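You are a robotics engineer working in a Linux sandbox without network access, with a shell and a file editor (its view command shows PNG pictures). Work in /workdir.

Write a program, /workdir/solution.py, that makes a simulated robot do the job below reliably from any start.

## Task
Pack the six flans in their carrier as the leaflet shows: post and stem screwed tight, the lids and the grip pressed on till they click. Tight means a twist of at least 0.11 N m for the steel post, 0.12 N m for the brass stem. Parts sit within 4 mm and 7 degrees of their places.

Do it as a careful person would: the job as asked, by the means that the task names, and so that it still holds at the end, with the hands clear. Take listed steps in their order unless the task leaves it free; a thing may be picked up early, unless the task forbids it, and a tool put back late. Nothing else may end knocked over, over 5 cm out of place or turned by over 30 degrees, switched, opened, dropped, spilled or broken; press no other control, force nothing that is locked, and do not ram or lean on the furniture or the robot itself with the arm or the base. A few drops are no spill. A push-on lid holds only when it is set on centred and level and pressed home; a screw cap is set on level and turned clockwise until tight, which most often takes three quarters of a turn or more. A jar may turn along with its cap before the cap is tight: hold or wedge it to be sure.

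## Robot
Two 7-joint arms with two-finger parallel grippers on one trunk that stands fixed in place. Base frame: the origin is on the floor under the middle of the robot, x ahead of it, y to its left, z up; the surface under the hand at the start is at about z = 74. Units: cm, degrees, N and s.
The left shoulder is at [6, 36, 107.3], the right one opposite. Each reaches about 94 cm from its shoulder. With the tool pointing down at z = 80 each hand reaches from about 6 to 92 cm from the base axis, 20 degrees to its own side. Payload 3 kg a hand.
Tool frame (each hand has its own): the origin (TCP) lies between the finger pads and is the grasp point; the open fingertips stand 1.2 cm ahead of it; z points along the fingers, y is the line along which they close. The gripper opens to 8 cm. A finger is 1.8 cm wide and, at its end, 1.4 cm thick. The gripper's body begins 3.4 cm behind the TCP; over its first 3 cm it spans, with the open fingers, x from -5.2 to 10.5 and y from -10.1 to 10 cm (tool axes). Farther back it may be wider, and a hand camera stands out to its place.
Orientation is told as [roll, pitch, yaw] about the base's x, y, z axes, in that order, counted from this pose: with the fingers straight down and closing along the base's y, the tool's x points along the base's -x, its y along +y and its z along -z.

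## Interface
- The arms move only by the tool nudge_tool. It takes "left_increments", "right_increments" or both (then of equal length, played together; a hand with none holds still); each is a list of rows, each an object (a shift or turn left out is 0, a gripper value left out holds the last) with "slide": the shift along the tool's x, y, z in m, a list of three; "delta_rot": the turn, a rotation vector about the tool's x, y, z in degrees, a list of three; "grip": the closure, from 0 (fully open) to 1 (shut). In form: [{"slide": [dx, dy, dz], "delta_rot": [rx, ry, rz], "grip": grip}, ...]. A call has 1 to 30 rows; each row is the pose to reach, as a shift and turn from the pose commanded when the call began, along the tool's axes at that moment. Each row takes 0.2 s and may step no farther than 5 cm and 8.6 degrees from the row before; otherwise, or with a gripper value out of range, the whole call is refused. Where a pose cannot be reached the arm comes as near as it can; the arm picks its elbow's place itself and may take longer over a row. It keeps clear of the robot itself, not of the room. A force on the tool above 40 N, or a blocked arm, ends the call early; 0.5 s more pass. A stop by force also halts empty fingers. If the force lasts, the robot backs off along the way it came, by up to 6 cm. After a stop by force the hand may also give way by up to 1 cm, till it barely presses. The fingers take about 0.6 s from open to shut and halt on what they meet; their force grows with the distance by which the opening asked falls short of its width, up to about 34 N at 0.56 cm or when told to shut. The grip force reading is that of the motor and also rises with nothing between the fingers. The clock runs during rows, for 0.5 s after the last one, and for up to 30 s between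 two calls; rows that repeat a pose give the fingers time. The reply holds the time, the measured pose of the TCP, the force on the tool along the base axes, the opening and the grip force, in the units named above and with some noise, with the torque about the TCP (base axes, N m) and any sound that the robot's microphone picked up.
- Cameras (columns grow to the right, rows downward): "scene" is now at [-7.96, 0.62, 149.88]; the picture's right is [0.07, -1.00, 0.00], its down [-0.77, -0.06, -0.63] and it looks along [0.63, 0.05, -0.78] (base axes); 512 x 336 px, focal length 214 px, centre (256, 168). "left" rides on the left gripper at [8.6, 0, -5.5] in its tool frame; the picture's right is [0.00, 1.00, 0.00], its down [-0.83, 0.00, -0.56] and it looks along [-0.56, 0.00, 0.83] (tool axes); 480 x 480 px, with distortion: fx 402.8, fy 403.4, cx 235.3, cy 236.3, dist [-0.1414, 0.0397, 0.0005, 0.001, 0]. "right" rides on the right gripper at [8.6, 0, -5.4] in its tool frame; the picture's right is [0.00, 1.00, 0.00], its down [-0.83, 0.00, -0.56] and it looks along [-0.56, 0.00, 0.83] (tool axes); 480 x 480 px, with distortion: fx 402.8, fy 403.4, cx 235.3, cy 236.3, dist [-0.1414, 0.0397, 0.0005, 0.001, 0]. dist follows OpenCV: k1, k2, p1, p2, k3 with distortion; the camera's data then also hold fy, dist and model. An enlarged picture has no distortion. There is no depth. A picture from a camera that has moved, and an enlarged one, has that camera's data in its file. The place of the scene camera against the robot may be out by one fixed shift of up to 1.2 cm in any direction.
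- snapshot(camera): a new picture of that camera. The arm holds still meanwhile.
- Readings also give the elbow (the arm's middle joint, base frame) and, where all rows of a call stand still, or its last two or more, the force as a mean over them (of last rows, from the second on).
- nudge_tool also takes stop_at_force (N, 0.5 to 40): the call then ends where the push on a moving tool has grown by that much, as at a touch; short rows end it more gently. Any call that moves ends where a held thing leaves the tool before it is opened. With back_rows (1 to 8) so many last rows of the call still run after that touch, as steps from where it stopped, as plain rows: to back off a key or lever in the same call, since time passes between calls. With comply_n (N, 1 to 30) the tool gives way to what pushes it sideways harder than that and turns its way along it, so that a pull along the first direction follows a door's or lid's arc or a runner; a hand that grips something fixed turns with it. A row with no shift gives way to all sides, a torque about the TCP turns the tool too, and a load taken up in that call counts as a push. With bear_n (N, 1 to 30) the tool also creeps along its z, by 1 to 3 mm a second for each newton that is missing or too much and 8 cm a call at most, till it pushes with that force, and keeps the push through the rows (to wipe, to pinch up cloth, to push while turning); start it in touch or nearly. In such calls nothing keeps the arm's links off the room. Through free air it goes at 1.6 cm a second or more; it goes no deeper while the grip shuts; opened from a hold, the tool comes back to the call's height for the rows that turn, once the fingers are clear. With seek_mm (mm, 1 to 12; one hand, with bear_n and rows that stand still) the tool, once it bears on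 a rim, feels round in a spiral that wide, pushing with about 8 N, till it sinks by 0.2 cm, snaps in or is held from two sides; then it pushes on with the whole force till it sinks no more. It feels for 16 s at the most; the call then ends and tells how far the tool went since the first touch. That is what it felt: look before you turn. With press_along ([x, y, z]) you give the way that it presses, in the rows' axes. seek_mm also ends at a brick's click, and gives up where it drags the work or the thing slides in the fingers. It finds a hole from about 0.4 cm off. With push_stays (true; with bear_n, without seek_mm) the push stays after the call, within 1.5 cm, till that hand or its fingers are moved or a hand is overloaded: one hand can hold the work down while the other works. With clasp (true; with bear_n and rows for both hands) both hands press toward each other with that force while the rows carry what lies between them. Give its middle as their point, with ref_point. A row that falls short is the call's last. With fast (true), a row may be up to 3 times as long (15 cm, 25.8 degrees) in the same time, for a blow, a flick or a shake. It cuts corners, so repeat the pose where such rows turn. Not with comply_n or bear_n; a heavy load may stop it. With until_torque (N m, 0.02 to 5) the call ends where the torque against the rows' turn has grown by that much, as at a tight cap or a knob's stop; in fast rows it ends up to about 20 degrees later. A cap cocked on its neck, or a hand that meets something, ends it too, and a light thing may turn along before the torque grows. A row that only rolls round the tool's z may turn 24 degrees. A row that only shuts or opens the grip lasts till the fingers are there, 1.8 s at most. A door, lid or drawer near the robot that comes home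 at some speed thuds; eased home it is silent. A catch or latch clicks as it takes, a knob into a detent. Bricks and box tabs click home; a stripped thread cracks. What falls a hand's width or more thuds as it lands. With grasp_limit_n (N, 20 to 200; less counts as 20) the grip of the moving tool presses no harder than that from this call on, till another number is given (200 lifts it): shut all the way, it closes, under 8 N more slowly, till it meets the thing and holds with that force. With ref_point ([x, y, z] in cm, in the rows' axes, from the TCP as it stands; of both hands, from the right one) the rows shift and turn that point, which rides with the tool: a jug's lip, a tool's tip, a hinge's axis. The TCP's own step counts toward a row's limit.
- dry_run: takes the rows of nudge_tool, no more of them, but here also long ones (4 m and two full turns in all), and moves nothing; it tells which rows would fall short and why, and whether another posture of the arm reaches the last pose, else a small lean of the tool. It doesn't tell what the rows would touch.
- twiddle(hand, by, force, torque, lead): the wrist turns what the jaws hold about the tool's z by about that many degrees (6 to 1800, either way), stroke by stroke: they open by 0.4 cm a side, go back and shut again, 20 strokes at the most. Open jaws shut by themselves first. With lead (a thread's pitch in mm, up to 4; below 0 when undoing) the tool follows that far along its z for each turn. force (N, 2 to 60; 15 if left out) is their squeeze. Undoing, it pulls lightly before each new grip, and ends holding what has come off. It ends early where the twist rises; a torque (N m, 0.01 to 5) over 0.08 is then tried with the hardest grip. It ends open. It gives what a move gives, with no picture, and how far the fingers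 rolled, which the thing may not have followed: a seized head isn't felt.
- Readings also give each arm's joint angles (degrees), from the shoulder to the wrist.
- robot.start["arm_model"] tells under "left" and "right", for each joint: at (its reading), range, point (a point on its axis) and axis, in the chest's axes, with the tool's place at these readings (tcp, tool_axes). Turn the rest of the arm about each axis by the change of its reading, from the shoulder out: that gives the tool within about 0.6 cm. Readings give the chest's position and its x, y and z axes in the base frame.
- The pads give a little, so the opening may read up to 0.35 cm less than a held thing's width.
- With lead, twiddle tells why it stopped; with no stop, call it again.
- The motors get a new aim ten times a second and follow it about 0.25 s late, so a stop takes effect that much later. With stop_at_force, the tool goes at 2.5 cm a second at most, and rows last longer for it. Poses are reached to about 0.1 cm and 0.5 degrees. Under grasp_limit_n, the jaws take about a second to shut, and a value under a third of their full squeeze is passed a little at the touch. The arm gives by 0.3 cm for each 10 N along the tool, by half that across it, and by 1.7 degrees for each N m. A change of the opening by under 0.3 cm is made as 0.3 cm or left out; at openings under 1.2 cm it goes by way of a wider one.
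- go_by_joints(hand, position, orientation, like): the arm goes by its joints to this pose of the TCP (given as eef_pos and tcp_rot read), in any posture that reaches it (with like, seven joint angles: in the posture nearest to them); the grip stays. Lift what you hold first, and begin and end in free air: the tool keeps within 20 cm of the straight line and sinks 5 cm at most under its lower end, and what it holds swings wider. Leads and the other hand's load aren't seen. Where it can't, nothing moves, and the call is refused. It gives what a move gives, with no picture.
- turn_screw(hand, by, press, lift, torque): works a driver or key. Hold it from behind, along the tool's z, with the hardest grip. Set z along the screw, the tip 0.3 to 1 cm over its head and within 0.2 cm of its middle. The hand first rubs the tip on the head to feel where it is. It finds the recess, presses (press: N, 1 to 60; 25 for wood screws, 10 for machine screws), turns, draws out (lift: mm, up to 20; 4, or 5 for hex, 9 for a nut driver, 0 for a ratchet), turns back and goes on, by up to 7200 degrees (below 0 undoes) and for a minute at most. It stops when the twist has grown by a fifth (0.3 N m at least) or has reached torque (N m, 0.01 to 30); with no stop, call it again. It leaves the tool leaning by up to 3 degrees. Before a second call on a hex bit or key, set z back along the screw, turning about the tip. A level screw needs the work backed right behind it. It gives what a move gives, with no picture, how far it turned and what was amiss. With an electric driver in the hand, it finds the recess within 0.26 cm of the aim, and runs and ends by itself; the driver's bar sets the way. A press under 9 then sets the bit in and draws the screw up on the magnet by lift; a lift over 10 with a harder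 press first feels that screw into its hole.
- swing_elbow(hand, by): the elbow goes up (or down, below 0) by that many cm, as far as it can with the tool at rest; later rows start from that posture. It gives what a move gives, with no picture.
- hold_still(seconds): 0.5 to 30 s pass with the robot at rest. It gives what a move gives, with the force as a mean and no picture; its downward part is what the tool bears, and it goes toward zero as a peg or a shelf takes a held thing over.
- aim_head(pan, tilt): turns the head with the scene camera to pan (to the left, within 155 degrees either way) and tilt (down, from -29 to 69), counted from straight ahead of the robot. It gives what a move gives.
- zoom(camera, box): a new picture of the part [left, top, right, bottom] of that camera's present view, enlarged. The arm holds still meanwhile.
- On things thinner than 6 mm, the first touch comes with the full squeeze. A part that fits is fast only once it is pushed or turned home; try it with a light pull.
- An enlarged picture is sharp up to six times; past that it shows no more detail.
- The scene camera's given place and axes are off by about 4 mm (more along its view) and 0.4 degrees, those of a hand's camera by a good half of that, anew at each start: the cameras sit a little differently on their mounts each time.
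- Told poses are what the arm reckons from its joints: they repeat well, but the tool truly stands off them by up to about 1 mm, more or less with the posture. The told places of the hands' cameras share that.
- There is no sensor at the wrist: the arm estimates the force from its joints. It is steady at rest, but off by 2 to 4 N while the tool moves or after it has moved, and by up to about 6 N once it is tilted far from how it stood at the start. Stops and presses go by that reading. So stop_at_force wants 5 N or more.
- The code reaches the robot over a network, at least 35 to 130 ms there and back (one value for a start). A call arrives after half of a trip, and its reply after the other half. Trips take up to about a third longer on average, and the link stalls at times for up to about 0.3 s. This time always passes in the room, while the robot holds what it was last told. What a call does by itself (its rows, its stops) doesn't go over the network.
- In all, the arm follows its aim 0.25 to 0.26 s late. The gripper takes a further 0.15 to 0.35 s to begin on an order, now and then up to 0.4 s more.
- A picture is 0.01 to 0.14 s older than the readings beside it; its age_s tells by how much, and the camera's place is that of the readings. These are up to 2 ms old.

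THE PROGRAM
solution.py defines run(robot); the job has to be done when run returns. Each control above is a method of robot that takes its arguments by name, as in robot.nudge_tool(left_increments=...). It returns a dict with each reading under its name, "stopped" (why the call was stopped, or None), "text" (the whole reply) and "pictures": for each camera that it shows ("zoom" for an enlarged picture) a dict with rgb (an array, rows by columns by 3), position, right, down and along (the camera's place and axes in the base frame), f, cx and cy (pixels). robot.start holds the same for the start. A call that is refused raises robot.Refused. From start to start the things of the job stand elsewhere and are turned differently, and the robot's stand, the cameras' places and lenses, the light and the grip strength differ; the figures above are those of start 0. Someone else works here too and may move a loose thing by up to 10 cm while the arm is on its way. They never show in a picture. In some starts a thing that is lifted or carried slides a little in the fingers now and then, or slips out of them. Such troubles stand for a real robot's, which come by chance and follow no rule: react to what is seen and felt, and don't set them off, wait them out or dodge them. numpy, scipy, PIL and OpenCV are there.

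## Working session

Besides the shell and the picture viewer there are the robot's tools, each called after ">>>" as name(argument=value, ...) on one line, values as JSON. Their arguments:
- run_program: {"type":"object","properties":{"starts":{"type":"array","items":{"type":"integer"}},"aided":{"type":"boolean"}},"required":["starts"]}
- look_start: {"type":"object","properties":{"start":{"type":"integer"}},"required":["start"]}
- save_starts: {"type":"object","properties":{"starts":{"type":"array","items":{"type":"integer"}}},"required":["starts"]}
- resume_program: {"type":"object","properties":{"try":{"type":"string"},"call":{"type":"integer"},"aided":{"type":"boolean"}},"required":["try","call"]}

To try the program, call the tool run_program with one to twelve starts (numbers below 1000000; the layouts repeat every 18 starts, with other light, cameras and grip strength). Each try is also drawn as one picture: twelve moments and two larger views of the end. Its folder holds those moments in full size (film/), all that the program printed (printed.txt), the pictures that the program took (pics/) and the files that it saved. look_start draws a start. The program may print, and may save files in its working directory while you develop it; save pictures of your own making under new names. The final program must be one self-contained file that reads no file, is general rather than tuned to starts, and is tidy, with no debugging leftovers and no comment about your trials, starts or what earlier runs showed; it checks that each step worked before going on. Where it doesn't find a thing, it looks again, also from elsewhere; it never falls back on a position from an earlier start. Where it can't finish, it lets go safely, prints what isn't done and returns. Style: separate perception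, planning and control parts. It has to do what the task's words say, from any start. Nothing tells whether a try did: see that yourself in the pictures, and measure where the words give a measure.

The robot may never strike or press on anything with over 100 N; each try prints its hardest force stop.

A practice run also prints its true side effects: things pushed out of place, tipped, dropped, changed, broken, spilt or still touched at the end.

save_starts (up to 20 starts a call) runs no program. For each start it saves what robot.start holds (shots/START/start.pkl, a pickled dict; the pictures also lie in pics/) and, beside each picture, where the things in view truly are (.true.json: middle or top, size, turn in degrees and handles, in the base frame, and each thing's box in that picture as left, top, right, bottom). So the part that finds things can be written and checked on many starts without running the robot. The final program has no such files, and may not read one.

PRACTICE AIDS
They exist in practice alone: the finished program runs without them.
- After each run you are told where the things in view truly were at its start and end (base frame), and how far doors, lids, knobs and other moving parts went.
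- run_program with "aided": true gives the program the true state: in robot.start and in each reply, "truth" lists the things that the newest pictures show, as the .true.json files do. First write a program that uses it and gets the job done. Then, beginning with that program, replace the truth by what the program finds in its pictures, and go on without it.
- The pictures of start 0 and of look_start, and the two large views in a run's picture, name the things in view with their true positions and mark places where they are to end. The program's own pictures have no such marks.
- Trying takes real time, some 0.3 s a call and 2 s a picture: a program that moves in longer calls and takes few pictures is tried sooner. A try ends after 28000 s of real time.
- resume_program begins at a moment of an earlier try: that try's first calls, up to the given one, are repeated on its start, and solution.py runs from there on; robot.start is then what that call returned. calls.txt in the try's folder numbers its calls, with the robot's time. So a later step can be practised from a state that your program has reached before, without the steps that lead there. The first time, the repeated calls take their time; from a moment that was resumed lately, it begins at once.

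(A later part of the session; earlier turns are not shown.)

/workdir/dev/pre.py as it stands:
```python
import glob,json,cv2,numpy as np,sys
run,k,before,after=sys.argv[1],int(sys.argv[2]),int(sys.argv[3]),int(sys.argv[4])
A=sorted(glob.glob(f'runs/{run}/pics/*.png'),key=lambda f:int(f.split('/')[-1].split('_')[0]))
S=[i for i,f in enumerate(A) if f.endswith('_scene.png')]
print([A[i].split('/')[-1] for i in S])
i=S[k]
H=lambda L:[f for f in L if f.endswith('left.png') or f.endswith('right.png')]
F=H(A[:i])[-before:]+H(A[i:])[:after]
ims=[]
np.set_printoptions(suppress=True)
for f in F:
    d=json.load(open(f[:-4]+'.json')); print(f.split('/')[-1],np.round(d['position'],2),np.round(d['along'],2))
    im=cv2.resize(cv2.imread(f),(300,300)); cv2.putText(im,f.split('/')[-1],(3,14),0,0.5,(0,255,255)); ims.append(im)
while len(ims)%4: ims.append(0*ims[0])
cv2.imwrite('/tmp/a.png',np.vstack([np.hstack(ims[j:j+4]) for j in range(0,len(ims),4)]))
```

>>> run_program(starts=[148,149,150,151,152,153,154,155,156,157,158,159])

```text
start 148: the program ran to its end; ended at 789 s after 368 calls; force stops 0; side effects: none; picture: runs/032_start148/film.png
truly, at the start (base frame, cm): flan carrier base middle [63.4, -4.7, 75.4], turned -90.0 degrees; upper flan tier middle [76.8, 15.6, 75.2], turned -92.0 degrees; filled flan mould middle [59.0, -18.9, 76.3], turned -100.0 degrees; filled flan mould middle [56.8, -29.6, 76.3], turned 159.0 degrees; filled flan mould middle [67.4, -31.1, 76.3], turned -176.0 degrees; filled flan mould middle [70.5, -22.0, 76.3], turned 144.0 degrees; filled flan mould middle [43.9, -13.0, 76.3], turned 133.0 degrees; filled flan mould middle [54.7, -41.3, 76.3], turned -63.0 degrees; steel post middle [79.9, -15.3, 79.6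], turned -84.0 degrees; brass stem middle [80.6, -21.6, 78.1], turned -84.0 degrees; wooden grip middle [77.7, 0.8, 75.6], turned -23.0 degrees; white flan lid middle [60.6, 10.1, 75.1], turned 109.0 degrees; white flan lid middle [59.2, 37.6, 75.1], turned 165.0 degrees; white flan lid middle [60.2, 25.3, 75.1], turned -84.0 degrees; white flan lid middle [44.8, 18.7, 75.1], turned -160.0 degrees; white flan lid middle [73.6, 39.0, 75.1], turned -27.0 degrees
truly, at the end (base frame, cm): flan carrier base middle [63.4, -4.6, 75.4], turned -90.0 degrees; upper flan tier middle [63.4, -4.5, 83.6], turned -89.0 degrees; filled flan mould middle [60.6, -9.4, 77.5], turned -99.0 degrees; filled flan mould middle [60.6, -9.4, 85.1], turned 158.0 degrees; filled flan mould middle [69.0, -4.5, 85.1], turned 165.0 degrees; filled flan mould middle [69.2, -4.6, 77.5], turned 125.0 degrees; filled flan mould middle [60.6, 0.4, 77.5], turned 153.0 degrees; filled flan mould middle [60.5, 0.3, 85.1], turned -1.0 degrees; steel post middle [63.4, -4.6, 80.8], turned -120.0 degrees; brass stem middle [63.4, -4.6, 88.5], turned -128.0 degrees; wooden grip middle [63.4, -4.6, 92.6], turned -22.0 degrees; white flan lid middle [60.6, 0.4, 80.4], turned 110.0 degrees; white flan lid middle [69.0, -4.5, 88.0], turned 166.0 degrees; white flan lid middle [60.6, -9.4, 88.0], turned -86.0 degrees; white flan lid middle [60.5, 0.3, 88.0], turned -158.0 degrees; white flan lid middle [60.6, -9.4, 80.4], turned -173.0 degrees
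The six flans are packed.

start 149: the program ran to its end; ended at 821 s after 364 calls; force stops 0; side effects: none; picture: runs/032_start149/film.png
truly, at the start (base frame, cm): flan carrier base middle [69.7, 6.2, 75.4], turned -92.0 degrees; upper flan tier middle [74.0, 26.5, 75.2], turned -90.0 degrees; filled flan mould middle [60.1, -9.5, 76.3], turned 2.0 degrees; filled flan mould middle [72.2, -24.8, 76.3], turned 90.0 degrees; filled flan mould middle [59.6, -19.8, 76.3], turned 174.0 degrees; filled flan mould middle [48.0, -14.8, 76.3], turned -99.0 degrees; filled flan mould middle [46.7, -33.5, 76.3], turned 117.0 degrees; filled flan mould middle [67.9, -37.3, 76.3], turned 144.0 degrees; steel post middle [78.6, -7.5, 79.6], turned -85.0 degrees; brass stem middle [79.2, -13.9, 78.1], turned -85.0 degrees; wooden grip middle [86.8, -16.2, 75.6], turned 170.0 degrees; white flan lid middle [51.2, 21.1, 75.1], turned -167.0 degrees; white flan lid middle [52.4, 40.4, 75.1], turned -1.0 degrees; white flan lid middle [41.1, 30.7, 75.1], turned 154.0 degrees; white flan lid middle [50.9, 51.2, 75.1], turned 176.0 degrees; white flan lid middle [61.0, 42.6, 75.1], turned -7.0 degrees
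truly, at the end (base frame, cm): flan carrier base middle [69.7, 6.1, 75.4], turned -92.0 degrees; upper flan tier middle [69.6, 6.1, 83.6], turned -92.0 degrees; filled flan mould middle [66.8, 1.3, 77.5], turned 0.0 degrees; filled flan mould middle [75.3, 5.9, 77.5], turned 78.0 degrees; filled flan mould middle [66.9, 11.0, 85.1], turned -149.0 degrees; filled flan mould middle [67.1, 11.0, 77.5], turned -81.0 degrees; filled flan mould middle [66.6, 1.3, 85.1], turned 115.0 degrees; filled flan mould middle [75.2, 5.9, 85.1], turned 132.0 degrees; steel post middle [69.7, 6.1, 80.8], turned -122.0 degrees; brass stem middle [69.7, 6.1, 88.5], turned -140.0 degrees; wooden grip middle [69.7, 6.1, 92.6], turned 170.0 degrees; white flan lid middle [75.2, 5.9, 88.0], turned -167.0 degrees; white flan lid middle [66.6, 1.3, 88.0], turned 150.0 degrees; white flan lid middle [66.9, 11.0, 88.0], turned 174.0 degrees; white flan lid middle [66.8, 1.3, 80.4], turned 82.0 degrees
The six flans are packed.

start 150: the program ran to its end; ended at 795 s after 368 calls; force stops 0; side effects: none; picture: runs/032_start150/film.png
truly, at the start (base frame, cm): flan carrier base middle [60.0, -10.0, 75.4], turned -90.0 degrees; upper flan tier middle [69.4, 12.2, 75.2], turned -91.0 degrees; filled flan mould middle [40.9, -20.2, 76.3], turned 13.0 degrees; filled flan mould middle [54.2, -37.7, 76.3], turned 20.0 degrees; filled flan mould middle [40.3, -41.4, 76.3], turned -93.0 degrees; filled flan mould middle [44.9, -10.7, 76.3], turned 74.0 degrees; filled flan mould middle [62.5, -27.5, 76.3], turned -152.0 degrees; filled flan mould middle [73.4, -53.4, 76.3], turned -91.0 degrees; steel post middle [76.0, -21.8, 79.6], turned -95.0 degrees;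 brass stem middle [75.4, -28.1, 78.1], turned -95.0 degrees; wooden grip middle [77.3, -10.9, 75.6], turned -13.0 degrees; white flan lid middle [45.3, 6.1, 75.1], turned -151.0 degrees; white flan lid middle [39.8, 31.0, 75.1], turned -134.0 degrees; white flan lid middle [51.7, 22.4, 75.1], turned 74.0 degrees; white flan lid middle [54.6, 38.8, 75.1], turned -120.0 degrees; white flan lid middle [85.7, 31.2, 75.1], turned 176.0 degrees
truly, at the end (base frame, cm): flan carrier base middle [60.0, -10.0, 75.4], turned -90.0 degrees; upper flan tier middle [60.0, -9.9, 83.6], turned -92.0 degrees; filled flan mould middle [57.2, -5.1, 77.5], turned 43.0 degrees; filled flan mould middle [57.2, -5.0, 85.1], turned 78.0 degrees; filled flan mould middle [57.1, -14.7, 85.1], turned -96.0 degrees; filled flan mould middle [57.1, -15.0, 77.5], turned 74.0 degrees; filled flan mould middle [65.6, -10.1, 77.5], turned -171.0 degrees; filled flan mould middle [65.5, -10.1, 85.1], turned -92.0 degrees; steel post middle [60.0, -10.0, 80.8], turned -60.0 degrees; brass stem middle [60.0, -10.0, 88.5], turned -139.0 degrees; wooden grip middle [60.0, -10.0, 92.6], turned -15.0 degrees; white flan lid middle [57.2, -5.1, 80.4], turned -151.0 degrees; white flan lid middle [57.2, -5.0, 88.0], turned -134.0 degrees; white flan lid middle [57.1, -14.7, 88.0], turned 71.0 degrees; white flan lid middle [65.5, -10.1, 88.0], turned -117.0 degrees; white flan lid middle [57.1, -15.0, 80.4], turned 65.0 degrees
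The six flans are packed.

start 151: the program ran to its end; ended at 843 s after 385 calls; force stops 0; side effects: none; picture: runs/032_start151/film.png
truly, at the start (base frame, cm): flan carrier base middle [60.7, 0.8, 75.4], turned -90.0 degrees; upper flan tier middle [64.4, 25.4, 75.2], turned -93.0 degrees; filled flan mould middle [47.7, -28.5, 76.3], turned 97.0 degrees; filled flan mould middle [41.6, -15.8, 76.3], turned 178.0 degrees; filled flan mould middle [82.7, -40.0, 76.3], turned -18.0 degrees; filled flan mould middle [50.2, -38.9, 76.3], turned 1.0 degrees; filled flan mould middle [51.9, -14.9, 76.3], turned -179.0 degrees; filled flan mould middle [62.2, -28.1, 76.3], turned 60.0 degrees; steel post middle [76.1, -13.4, 79.6], turned -86.0 degrees; brass stem middle [76.6, -19.7, 78.1], turned -86.0 degrees; wooden grip middle [66.6, -16.3, 75.6], turned -6.0 degrees; white flan lid middle [43.5, 5.6, 75.1], turned -67.0 degrees; white flan lid middle [45.8, 22.3, 75.1], turned 157.0 degrees; white flan lid middle [51.4, 45.7, 75.1], turned -89.0 degrees; white flan lid middle [69.6, 42.8, 75.1], turned -97.0 degrees; white flan lid middle [83.5, 31.4, 75.1], turned -51.0 degrees
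truly, at the end (base frame, cm): flan carrier base middle [60.6, 0.7, 75.4], turned -90.0 degrees; upper flan tier middle [60.6, 0.8, 83.6], turned -90.0 degrees; filled flan mould middle [57.8, -4.1, 85.1], turned 95.0 degrees; filled flan mould middle [57.9, 5.7, 77.5], turned -152.0 degrees; filled flan mould middle [57.8, 5.8, 85.1], turned 61.0 degrees; filled flan mould middle [57.8, -4.1, 77.5], turned -179.0 degrees; filled flan mould middle [66.2, 0.7, 85.1], turned 38.0 degrees; steel post middle [60.6, 0.7, 80.8], turned -60.0 degrees; brass stem middle [60.6, 0.7, 88.5], turned 134.0 degrees; wooden grip middle [60.6, 0.7, 92.6], turned -7.0 degrees; white flan lid middle [57.9, 5.7, 80.4], turned -67.0 degrees; white flan lid middle [57.8, 5.8, 88.0], turned 159.0 degrees; white flan lid middle [57.8, -4.1, 88.0], turned -89.0 degrees; white flan lid middle [66.2, 0.7, 88.0], turned -96.0 degrees; white flan lid middle [57.8, -4.1, 80.4], turned 12.0 degrees
Setback: the lid isn't under the fingers.
The six flans are packed.

start 152: the program ran to its end; ended at 784 s after 363 calls; force stops 0; side effects: none; picture: runs/032_start152/film.png
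truly, at the start (base frame, cm): flan carrier base middle [70.3, 6.1, 75.4], turned -89.0 degrees; upper flan tier middle [66.8, 28.8, 75.2], turned -81.0 degrees; filled flan mould middle [71.7, -21.5, 76.3], turned -139.0 degrees; filled flan mould middle [49.2, -18.3, 76.3], turned -129.0 degrees; filled flan mould middle [54.7, 2.8, 76.3], turned -18.0 degrees; filled flan mould middle [39.6, -20.7, 76.3], turned 147.0 degrees; filled flan mould middle [47.4, -33.6, 76.3], turned -179.0 degrees; filled flan mould middle [67.6, -40.4, 76.3], turned 109.0 degrees; steel post middle [62.1, -18.2, 79.6], turned -81.0 degrees; brass stem middle [63.1, -24.5, 78.1], turned -81.0 degrees; wooden grip middle [41.3, -7.4, 75.6], turned 17.0 degrees; white flan lid middle [45.7, 47.3, 75.1], turned 51.0 degrees; white flan lid middle [35.2, 25.5, 75.1], turned 34.0 degrees; white flan lid middle [60.4, 55.2, 75.1], turned -120.0 degrees; white flan lid middle [46.3, 12.5, 75.1], turned -167.0 degrees; white flan lid middle [81.3, 45.5, 75.1], turned -26.0 degrees
truly, at the end (base frame, cm): flan carrier base middle [70.2, 6.1, 75.4], turned -89.0 degrees; upper flan tier middle [70.1, 6.1, 83.6], turned -89.0 degrees; filled flan mould middle [75.9, 6.2, 77.5], turned 42.0 degrees; filled flan mould middle [67.2, 10.9, 85.1], turned -97.0 degrees; filled flan mould middle [67.4, 1.1, 77.5], turned -27.0 degrees; filled flan mould middle [67.2, 11.0, 77.5], turned -172.0 degrees; filled flan mould middle [67.4, 1.2, 85.1], turned -178.0 degrees; filled flan mould middle [75.7, 6.2, 85.1], turned 100.0 degrees; steel post middle [70.2, 6.1, 80.8], turned -119.0 degrees; brass stem middle [70.2, 6.1, 88.5], turned -77.0 degrees; wooden grip middle [70.2, 6.1, 92.6],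 turned 18.0 degrees; white flan lid middle [67.2, 11.0, 80.4], turned 51.0 degrees; white flan lid middle [75.7, 6.2, 88.0], turned 35.0 degrees; white flan lid middle [67.2, 10.9, 88.0], turned -117.0 degrees; white flan lid middle [67.4, 1.2, 88.0], turned -167.0 degrees; white flan lid middle [67.4, 1.1, 80.4], turned 141.0 degrees
The six flans are packed.

start 153: the program ran to its end; ended at 885 s after 407 calls; force stops 0; side effects: none; picture: runs/032_start153/film.png
truly, at the start (base frame, cm): flan carrier base middle [66.5, 10.6, 75.4], turned -5.0 degrees; upper flan tier middle [74.4, 31.9, 75.2], turned -88.0 degrees; filled flan mould middle [37.9, 5.7, 76.3], turned -48.0 degrees; filled flan mould middle [57.5, -4.6, 76.3], turned 149.0 degrees; filled flan mould middle [60.2, -21.7, 76.3], turned 57.0 degrees; filled flan mould middle [50.3, -19.9, 76.3], turned -45.0 degrees; filled flan mould middle [48.1, 20.1, 76.3], turned 15.0 degrees; filled flan mould middle [89.2, -30.4, 76.3], turned 99.0 degrees; steel post middle [78.3, -4.6, 79.6], turned -106.0 degrees; brass stem middle [76.6, -10.7, 78.1], turned -106.0 degrees; wooden grip middle [81.8, 3.8, 75.6], turned 69.0 degrees; white flan lid middle [57.3, 26.3, 75.1], turned -110.0 degrees; white flan lid middle [45.8, 30.6, 75.1], turned -132.0 degrees; white flan lid middle [44.7, 48.7, 75.1], turned -135.0 degrees; white flan lid middle [64.2, 52.5, 75.1], turned 26.0 degrees; white flan lid middle [79.9, 49.1, 75.1], turned -64.0 degrees
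truly, at the end (base frame, cm): flan carrier base middle [66.6, 10.6, 75.4], turned -5.0 degrees; upper flan tier middle [66.5, 10.7, 83.6], turned -125.0 degrees; filled flan mould middle [61.5, 8.4, 85.1], turned -85.0 degrees; filled flan mould middle [61.4, 8.4, 77.5], turned 108.0 degrees; filled flan mould middle [71.1, 7.4, 85.1], turned 9.0 degrees; filled flan mould middle [67.1, 16.2, 85.1], turned 115.0 degrees; steel post middle [66.6, 10.6, 80.8], turned -96.0 degrees; brass stem middle [66.6, 10.6, 88.5], turned -115.0 degrees; wooden grip middle [66.6, 10.6, 92.6], turned -7.0 degrees; white flan lid middle [61.4, 8.4, 80.4], turned -138.0 degrees; white flan lid middle [61.5, 8.4, 88.0], turned -133.0 degrees; white flan lid middle [67.1, 16.2, 88.0], turned 19.0 degrees; white flan lid middle [71.1, 7.4, 88.0], turned -68.0 degrees
Setback: the flan mould slipped out of the fingers.
The six flans are packed.

start 154: the program ran to its end; ended at 310 s after 208 calls; force stops 0; side effects: none; picture: runs/032_start154/film.png
truly, at the start (base frame, cm): flan carrier base middle [44.1, 9.0, 75.4], turned -33.0 degrees; upper flan tier middle [69.5, 22.8, 75.2], turned -87.0 degrees; filled flan mould middle [63.6, -25.4, 76.3], turned 63.0 degrees; filled flan mould middle [58.5, -35.5, 76.3], turned 13.0 degrees; filled flan mould middle [62.9, -45.2, 76.3], turned 48.0 degrees; filled flan mould middle [47.4, -35.2, 76.3], turned 109.0 degrees; filled flan mould middle [65.5, -8.8, 76.3], turned -39.0 degrees; filled flan mould middle [39.9, -13.3, 76.3], turned -25.0 degrees; steel post middle [76.1, -13.1, 79.6], turned -84.0 degrees; brass stem middle [76.7, -19.5, 78.1], turned -84.0 degrees; wooden grip middle [67.6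, -16.2, 75.6], turned -177.0 degrees; white flan lid middle [52.0, 47.5, 75.1], turned -13.0 degrees; white flan lid middle [53.7, 30.6, 75.1], turned -69.0 degrees; white flan lid middle [37.3, 29.6, 75.1], turned 16.0 degrees; white flan lid middle [63.3, 46.4, 75.1], turned 110.0 degrees; white flan lid middle [86.4, 31.6, 75.1], turned 68.0 degrees
truly, at the end (base frame, cm): flan carrier base middle [44.1, 9.0, 75.4], turned -33.0 degrees; upper flan tier middle [69.5, 22.8, 75.2], turned -87.0 degrees; filled flan mould middle [46.6, 4.0, 77.5], turned 90.0 degrees; filled flan mould middle [58.5, -35.5, 76.3], turned 13.0 degrees; filled flan mould middle [62.9, -45.2, 76.3], turned 48.0 degrees; filled flan mould middle [47.4, -35.2, 76.3], turned 109.0 degrees; filled flan mould middle [47.2, 13.7, 77.5], turned -62.0 degrees; steel post middle [69.5, -12.3, 74.8], turned 33.0 degrees; brass stem middle [76.7, -19.5, 78.1], turned -85.0 degrees; wooden grip middle [67.6, -16.2, 75.6], turned -177.0 degrees; white flan lid middle [52.0, 47.5, 75.1], turned -13.0 degrees; white flan lid middle [53.7, 30.6, 75.1], turned -69.0 degrees; white flan lid middle [38.5, 9.3, 80.4], turned 12.0 degrees; white flan lid middle [47.2, 13.7, 80.4], turned 106.0 degrees; white flan lid middle [86.4, 31.6, 75.1], turned 68.0 degrees; white flan lid middle [46.6, 4.0, 80.4], turned 108.0 degrees
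Setback: the steel post slipped out of the fingers.
Setback: no hand can get at the fallen steel post.
Setback: no hand can get at the fallen steel post.
Setback: no hand can get at the fallen steel post.
Setback: no hand can get at the fallen steel post.
Setback: no hand can get at the fallen steel post.
Setback: no hand can get at the fallen steel post.
Setback: no hand can get at the fallen steel post.
Giving up: the steel post isn't in its place after 8 attempts. Not done: steel post, upper tier, flan mould, flan mould, flan mould, lid, lid, lid, brass stem, wooden grip.

start 155: the program ran to its end; ended at 967 s after 432 calls; force stops 0; side effects: none; picture: runs/032_start155/film.png
truly, at the start (base frame, cm): flan carrier base middle [65.0, -5.0, 75.4], turned -90.0 degrees; upper flan tier middle [72.5, 16.4, 75.2], turned -91.0 degrees; filled flan mould middle [49.7, -17.9, 76.3], turned 71.0 degrees; filled flan mould middle [88.7, -36.6, 76.3], turned -62.0 degrees; filled flan mould middle [66.5, -47.5, 76.3], turned 81.0 degrees; filled flan mould middle [58.2, -24.3, 76.3], turned 97.0 degrees; filled flan mould middle [50.1, -7.5, 76.3], turned 109.0 degrees; filled flan mould middle [58.0, -36.5, 76.3], turned -109.0 degrees; steel post middle [75.1, -27.4, 79.6], turned -102.0 degrees; brass stem middle [73.8, -33.7, 78.1], turned -102.0 degrees; wooden grip middle [79.6, -13.5, 75.6], turned -61.0 degrees; white flan lid middle [49.3, 6.4, 75.1], turned -145.0 degrees; white flan lid middle [55.9, 17.8, 75.1], turned -4.0 degrees; white flan lid middle [39.7, 28.5, 75.1], turned -70.0 degrees; white flan lid middle [55.3, 34.2, 75.1], turned -84.0 degrees; white flan lid middle [85.5, 39.5, 75.1], turned -144.0 degrees
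truly, at the end (base frame, cm): flan carrier base middle [65.0, -4.8, 75.4], turned -90.0 degrees; upper flan tier middle [65.1, -4.8, 83.6], turned -91.0 degrees; filled flan mould middle [62.3, 0.1, 77.5], turned 72.0 degrees; filled flan mould middle [62.3, 0.2, 85.1], turned 8.0 degrees; filled flan mould middle [62.2, -9.6, 85.1], turned 93.0 degrees; filled flan mould middle [62.3, -9.7, 77.5], turned 111.0 degrees; filled flan mould middle [70.7, -4.8, 85.1], turned -120.0 degrees; steel post middle [65.0, -4.8, 80.8], turned -120.0 degrees; brass stem middle [65.0, -4.8, 88.5], turned -139.0 degrees; wooden grip middle [65.0, -4.8, 92.6], turned -52.0 degrees; white flan lid middle [62.3, 0.1, 80.4], turned -144.0 degrees; white flan lid middle [62.2, -9.6, 88.0], turned -5.0 degrees; white flan lid middle [62.3, 0.2, 88.0], turned -70.0 degrees; white flan lid middle [70.7, -4.8, 88.0], turned -83.0 degrees; white flan lid middle [62.3, -9.7, 80.4], turned 81.0 degrees
Setback: the upper tier doesn't find its seat.
Setback: the flan mould slipped out of the fingers.
The six flans are packed.

start 156: the program ran to its end; ended at 856 s after 389 calls; force stops 0; side effects: none; picture: runs/032_start156/film.png
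truly, at the start (base frame, cm): flan carrier base middle [60.0, 5.0, 75.4], turned -90.0 degrees; upper flan tier middle [67.5, 27.7, 75.2], turned 95.0 degrees; filled flan mould middle [55.1, -33.5, 76.3], turned 128.0 degrees; filled flan mould middle [55.3, -17.5, 76.3], turned 82.0 degrees; filled flan mould middle [34.6, -16.9, 76.3], turned 83.0 degrees; filled flan mould middle [64.8, -13.4, 76.3], turned 16.0 degrees; filled flan mould middle [74.6, 5.8, 76.3], turned 67.0 degrees; filled flan mould middle [69.4, -26.9, 76.3], turned -17.0 degrees; steel post middle [75.7, -10.5, 79.6], turned -85.0 degrees; brass stem middle [76.3, -16.8, 78.1], turned -85.0 degrees; wooden grip middle [82.6, 35.6, 75.6], turned -145.0 degrees; white flan lid middle [45.1, -2.4, 75.1], turned 91.0 degrees; white flan lid middle [36.4, 36.2, 75.1], turned -104.0 degrees; white flan lid middle [37.4, 21.0, 75.1], turned 108.0 degrees; white flan lid middle [50.8, 43.7, 75.1], turned 173.0 degrees; white flan lid middle [79.2, 45.9, 75.1], turned 134.0 degrees
truly, at the end (base frame, cm): flan carrier base middle [60.0, 4.9, 75.4], turned -91.0 degrees; upper flan tier middle [60.0, 4.9, 83.6], turned 148.0 degrees; filled flan mould middle [57.4, 9.9, 85.1], turned 175.0 degrees; filled flan mould middle [56.9, 0.1, 85.1], turned 82.0 degrees; filled flan mould middle [57.2, 0.0, 77.5], turned 16.0 degrees; filled flan mould middle [65.6, 4.7, 77.5], turned 80.0 degrees; filled flan mould middle [65.6, 4.7, 85.1], turned -41.0 degrees; steel post middle [60.0, 4.9, 80.8], turned -60.0 degrees; brass stem middle [60.0, 4.9, 88.5], turned -82.0 degrees; wooden grip middle [60.0, 4.9, 92.6], turned -149.0 degrees; white flan lid middle [57.2, 0.0, 80.4], turned 91.0 degrees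; white flan lid middle [56.9, 0.1, 88.0], turned -104.0 degrees; white flan lid middle [57.4, 9.9, 88.0], turned 105.0 degrees; white flan lid middle [65.6, 4.7, 88.0], turned 131.0 degrees; white flan lid middle [65.6, 4.7, 80.4], turned 53.0 degrees
Setback: the lid isn't under the fingers.
The six flans are packed.

start 157: the program ran to its end; ended at 788 s after 352 calls; force stops 0; side effects: none; picture: runs/032_start157/film.png
truly, at the start (base frame, cm): flan carrier base middle [62.1, -4.6, 75.4], turned -3.0 degrees; upper flan tier middle [70.4, 18.6, 75.2], turned -96.0 degrees; filled flan mould middle [45.3, -23.8, 76.3], turned -162.0 degrees; filled flan mould middle [32.4, -27.9, 76.3], turned -150.0 degrees; filled flan mould middle [52.3, -37.8, 76.3], turned 161.0 degrees; filled flan mould middle [62.0, -32.6, 76.3], turned 41.0 degrees; filled flan mould middle [62.7, -20.1, 76.3], turned -177.0 degrees; filled flan mould middle [73.0, -40.0, 76.3], turned -35.0 degrees; steel post middle [76.5, -19.6, 79.6], turned -95.0 degrees; brass stem middle [75.9, -26.0, 78.1], turned -95.0 degrees; wooden grip middle [56.0, 10.8, 75.6], turned 155.0 degrees; white flan lid middle [45.6, 4.5, 75.1], turned -176.0 degrees; white flan lid middle [34.2, 8.7, 75.1], turned -27.0 degrees; white flan lid middle [47.3, 20.9, 75.1], turned -74.0 degrees; white flan lid middle [49.5, 34.5, 75.1], turned 6.0 degrees; white flan lid middle [67.7, 42.0, 75.1], turned 146.0 degrees
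truly, at the end (base frame, cm): flan carrier base middle [62.1, -4.6, 75.4], turned -4.0 degrees; upper flan tier middle [62.0, -4.6, 83.6], turned -126.0 degrees; filled flan mould middle [57.1, -7.1, 77.5], turned -165.0 degrees; filled flan mould middle [62.5, 1.0, 85.1], turned 160.0 degrees; filled flan mould middle [56.9, -7.0, 85.1], turned 155.0 degrees; filled flan mould middle [66.5, -7.9, 85.1], turned -16.0 degrees; filled flan mould middle [66.7, -7.8, 77.5], turned 119.0 degrees; filled flan mould middle [62.5, 1.0, 77.5], turned -9.0 degrees; steel post middle [62.1, -4.6, 80.8], turned -94.0 degrees; brass stem middle [62.1, -4.6, 88.5], turned -111.0 degrees; wooden grip middle [62.1, -4.6, 92.6], turned 160.0 degrees; white flan lid middle [57.1, -7.1, 80.4], turned -180.0 degrees; white flan lid middle [56.9, -7.0, 88.0], turned -34.0 degrees; white flan lid middle [66.5, -7.9, 88.0], turned -79.0 degrees; white flan lid middle [62.5, 1.0, 88.0], turned -2.0 degrees; white flan lid middle [66.7, -7.8, 80.4], turned -133.0 degrees
The six flans are packed.

start 158: the program ran to its end; ended at 758 s after 373 calls; force stops 0; side effects: none; picture: runs/032_start158/film.png
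truly, at the start (base frame, cm): flan carrier base middle [64.0, -13.8, 75.4], turned -89.0 degrees; upper flan tier middle [74.3, 11.9, 75.2], turned -74.0 degrees; filled flan mould middle [59.4, -50.1, 76.3], turned 167.0 degrees; filled flan mould middle [37.9, -34.4, 76.3], turned -178.0 degrees; filled flan mould middle [77.0, -50.3, 76.3], turned 27.0 degrees; filled flan mould middle [49.3, -23.9, 76.3], turned -9.0 degrees; filled flan mould middle [61.4, -27.9, 76.3], turned -74.0 degrees; filled flan mould middle [69.7, -31.7, 76.3], turned -171.0 degrees; steel post middle [78.8, -17.5, 79.6], turned -84.0 degrees; brass stem middle [79.5, -23.8, 78.1], turned -84.0 degrees; wooden grip middle [79.1, -9.5, 75.6], turned -25.0 degrees; white flan lid middle [54.2, 11.6, 75.1], turned 100.0 degrees; white flan lid middle [45.3, -7.0, 75.1], turned 38.0 degrees; white flan lid middle [38.9, 15.1, 75.1], turned -148.0 degrees; white flan lid middle [80.5, 30.0, 75.1], turned 5.0 degrees; white flan lid middle [70.9, 32.1, 75.1], turned -66.0 degrees
truly, at the end (base frame, cm): flan carrier base middle [64.0, -13.8, 75.4], turned -90.0 degrees; upper flan tier middle [64.0, -13.8, 83.6], turned -91.0 degrees; filled flan mould middle [61.1, -18.5, 85.1], turned 166.0 degrees; filled flan mould middle [61.3, -8.9, 85.1], turned -179.0 degrees; filled flan mould middle [69.6, -13.9, 85.1], turned 25.0 degrees; filled flan mould middle [61.2, -8.9, 77.5], turned 21.0 degrees; filled flan mould middle [61.2, -18.7, 77.5], turned -93.0 degrees; filled flan mould middle [69.7, -13.8, 77.5], turned 160.0 degrees; steel post middle [64.0, -13.8, 80.8], turned -120.0 degrees; brass stem middle [64.0, -13.8, 88.5], turned -79.0 degrees; wooden grip middle [64.0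, -13.8, 92.6], turned -7.0 degrees; white flan lid middle [61.3, -8.9, 88.0], turned 98.0 degrees; white flan lid middle [61.2, -8.9, 80.4], turned 38.0 degrees; white flan lid middle [69.6, -13.9, 88.0], turned -67.0 degrees; white flan lid middle [61.1, -18.5, 88.0], turned -40.0 degrees
The six flans are packed.

start 159: the program ran to its end; ended at 868 s after 399 calls; force stops 0; side effects: none; picture: runs/032_start159/film.png
truly, at the start (base frame, cm): flan carrier base middle [61.3, 10.7, 75.4], turned -92.0 degrees; upper flan tier middle [70.4, 33.2, 75.2], turned -87.0 degrees; filled flan mould middle [55.0, -11.8, 76.3], turned 159.0 degrees; filled flan mould middle [42.2, 6.1, 76.3], turned 50.0 degrees; filled flan mould middle [47.1, -20.3, 76.3], turned -94.0 degrees; filled flan mould middle [65.5, -8.2, 76.3], turned -39.0 degrees; filled flan mould middle [44.4, -5.0, 76.3], turned 25.0 degrees; filled flan mould middle [58.7, -27.3, 76.3], turned -159.0 degrees; steel post middle [76.2, 4.3, 79.6], turned -84.0 degrees; brass stem middle [76.9, -2.0, 78.1], turned -84.0 degrees; wooden grip middle [75.7, 18.6, 75.6], turned 68.0 degrees; white flan lid middle [43.8, 21.5, 75.1], turned 3.0 degrees; white flan lid middle [54.3, 28.2, 75.1], turned 35.0 degrees; white flan lid middle [33.5, 37.6, 75.1], turned -61.0 degrees; white flan lid middle [78.4, 57.5, 75.1], turned -74.0 degrees; white flan lid middle [87.8, 42.9, 75.1], turned 67.0 degrees
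truly, at the end (base frame, cm): flan carrier base middle [61.3, 10.7, 75.4], turned -93.0 degrees; upper flan tier middle [61.4, 10.8, 83.6], turned -93.0 degrees; filled flan mould middle [58.8, 15.7, 85.1], turned 168.0 degrees; filled flan mould middle [58.3, 5.9, 77.5], turned 37.0 degrees; filled flan mould middle [58.3, 6.0, 85.1], turned -98.0 degrees; filled flan mould middle [67.0, 10.5, 85.1], turned 176.0 degrees; brass stem middle [61.3, 10.7, 88.5], turned -71.0 degrees; wooden grip middle [61.3, 10.7, 92.6], turned 65.0 degrees; white flan lid middle [58.8, 15.7, 88.0], turned 2.0 degrees; white flan lid middle [58.3, 6.0, 88.0], turned -53.0 degrees; white flan lid middle [67.0, 10.5, 88.0], turned 65.0 degrees; white flan lid middle [58.3, 5.9, 80.4], turned 141.0 degrees
Setback: the flan mould slipped out of the fingers.
The six flans are packed.
```

```bash
cd /workdir && cp solution.py solution_032.py && rm -rf src_v3c && cp -r src src_v3c && python dev/pre.py 032_start154 4 8 0
```

```text
['000_scene.png', '004_scene.png', '040_scene.png', '043_scene.png', '203_scene.png', '208_scene.png', '213_scene.png', '218_scene.png', '223_scene.png', '228_scene.png', '233_scene.png']
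165_left.png [34.68 17.   88.24] [ 0.25 -0.5  -0.83]
175_left.png [40.41 16.61 96.33] [ 0.25 -0.5  -0.83]
179_right.png [ 66.34 -17.29  93.4 ] [ 0.56  0.05 -0.83]
186_right.png [ 69.13 -18.07  89.45] [ 0.45  0.33 -0.83]
193_right.png [ 51.67  10.38 105.44] [ 0.33 -0.46 -0.83]
195_right.png [ 47.07 -11.61 105.38] [ 0.49  0.29 -0.82]
197_right.png [ 69.89 -17.33 105.33] [-0.29  0.49 -0.82]
199_right.png [ 76.18   4.11 105.4 ] [-0.5  -0.24 -0.83]
```

View /tmp/a.png

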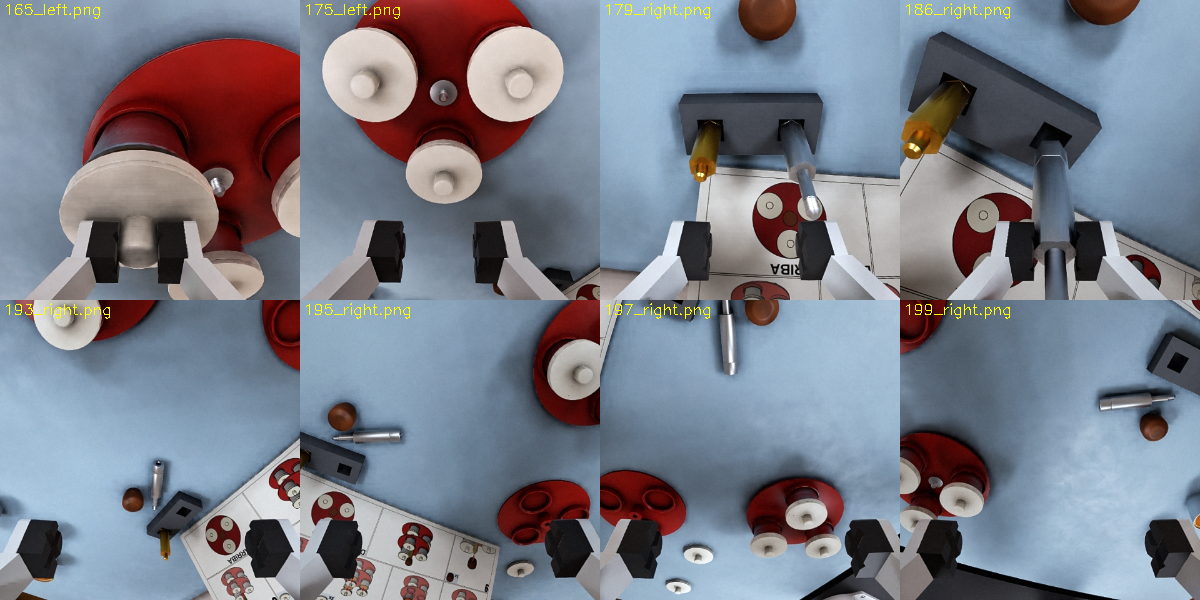

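```bash
cd /workdir && python dev/pre.py 032_start155 4 3 5; sed -n 1,40p dev/inject.py
```

```text
['000_scene.png', '005_scene.png', '042_scene.png', '045_scene.png', '251_scene.png', '300_scene.png']
230_left.png [69.46 24.41 83.79] [ 0.21 -0.52 -0.83]
234_left.png [69.49 24.41 84.88] [ 0.21 -0.52 -0.83]
236_left.png [61.98  2.99 94.93] [ 0.22 -0.52 -0.82]
257_left.png [56.46 -4.91 96.43] [ 0.56 -0.   -0.83]
260_left.png [69.42 24.53 93.33] [ 0.22 -0.52 -0.83]
262_left.png [69.45 24.41 83.79] [ 0.21 -0.52 -0.83]
266_left.png [69.43 24.33 84.74] [ 0.21 -0.52 -0.83]
268_left.png [61.87  3.   94.85] [ 0.22 -0.52 -0.82]

# ---- practice only: let go of loads on the way, to exercise the recovery
_RATE = {MOULD: 0.1, LID: 0.1, POST: 0.7, TIER: 0.4, STEM: 0.7, GRIP: 0.6}
_send = Arm.send; _state = {}
def _send2(self, rows, **options):
    spy = self.robot
    if 'rng' not in _state: _state['rng'] = np.random.default_rng(_SEED + int(np.asarray(spy.start['pictures']['scene']['rgb']).sum())); _state['done'] = set()
    rng = _state['rng']; k = len(_jobs[-1].world.packed)
    names = [f.name for f in traceback.extract_stack()]
    if self.load and len(rows) > 5 and 'seat' in names and 'travel' in names and k not in _state['done']:
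        _state['done'].add(k)
        if rng.random() < _RATE[self.load.part]:
            at = int(rng.integers(0, len(rows) - 1))
            if rng.random() < 0.3:
                want = rng.uniform(4, 11); d = [apart(self.pose.apply(TO_TOOL * np.array(r['slide']) * 100), _jobs[-1].world.base.origin) for r in rows]
                at = max(0, int(np.argmin(np.abs(np.array(d) - want))) - 1)
            rows = [dict(r, grip=max(0.0, 1 - (self.opening + 1.0) / 8)) if i >= at else r for i, r in enumerate(rows[:at + 2])]
            name = self.load.part.name; self.load = None
            _send(self, rows, **options); spy.hold_still(seconds=1)
            t = min([t for t in spy.T if t['name'].split()[-1] == name.split()[-1]], key=lambda t: apart(t['centre'], self.pose.origin) - 20 * (t['tilt'] > 3), default=None)
            print('DROP', k, name, self.pose.origin.round(0), 'r', round(apart(self.pose.origin, _jobs[-1].world.base.origin)), '->', t and (t['centre'], t['tilt']))
            raise Slip('dropped')
    return _send(self, rows, **options)
Arm.send = _send2
_QUIET = True; _SEED = 2
```

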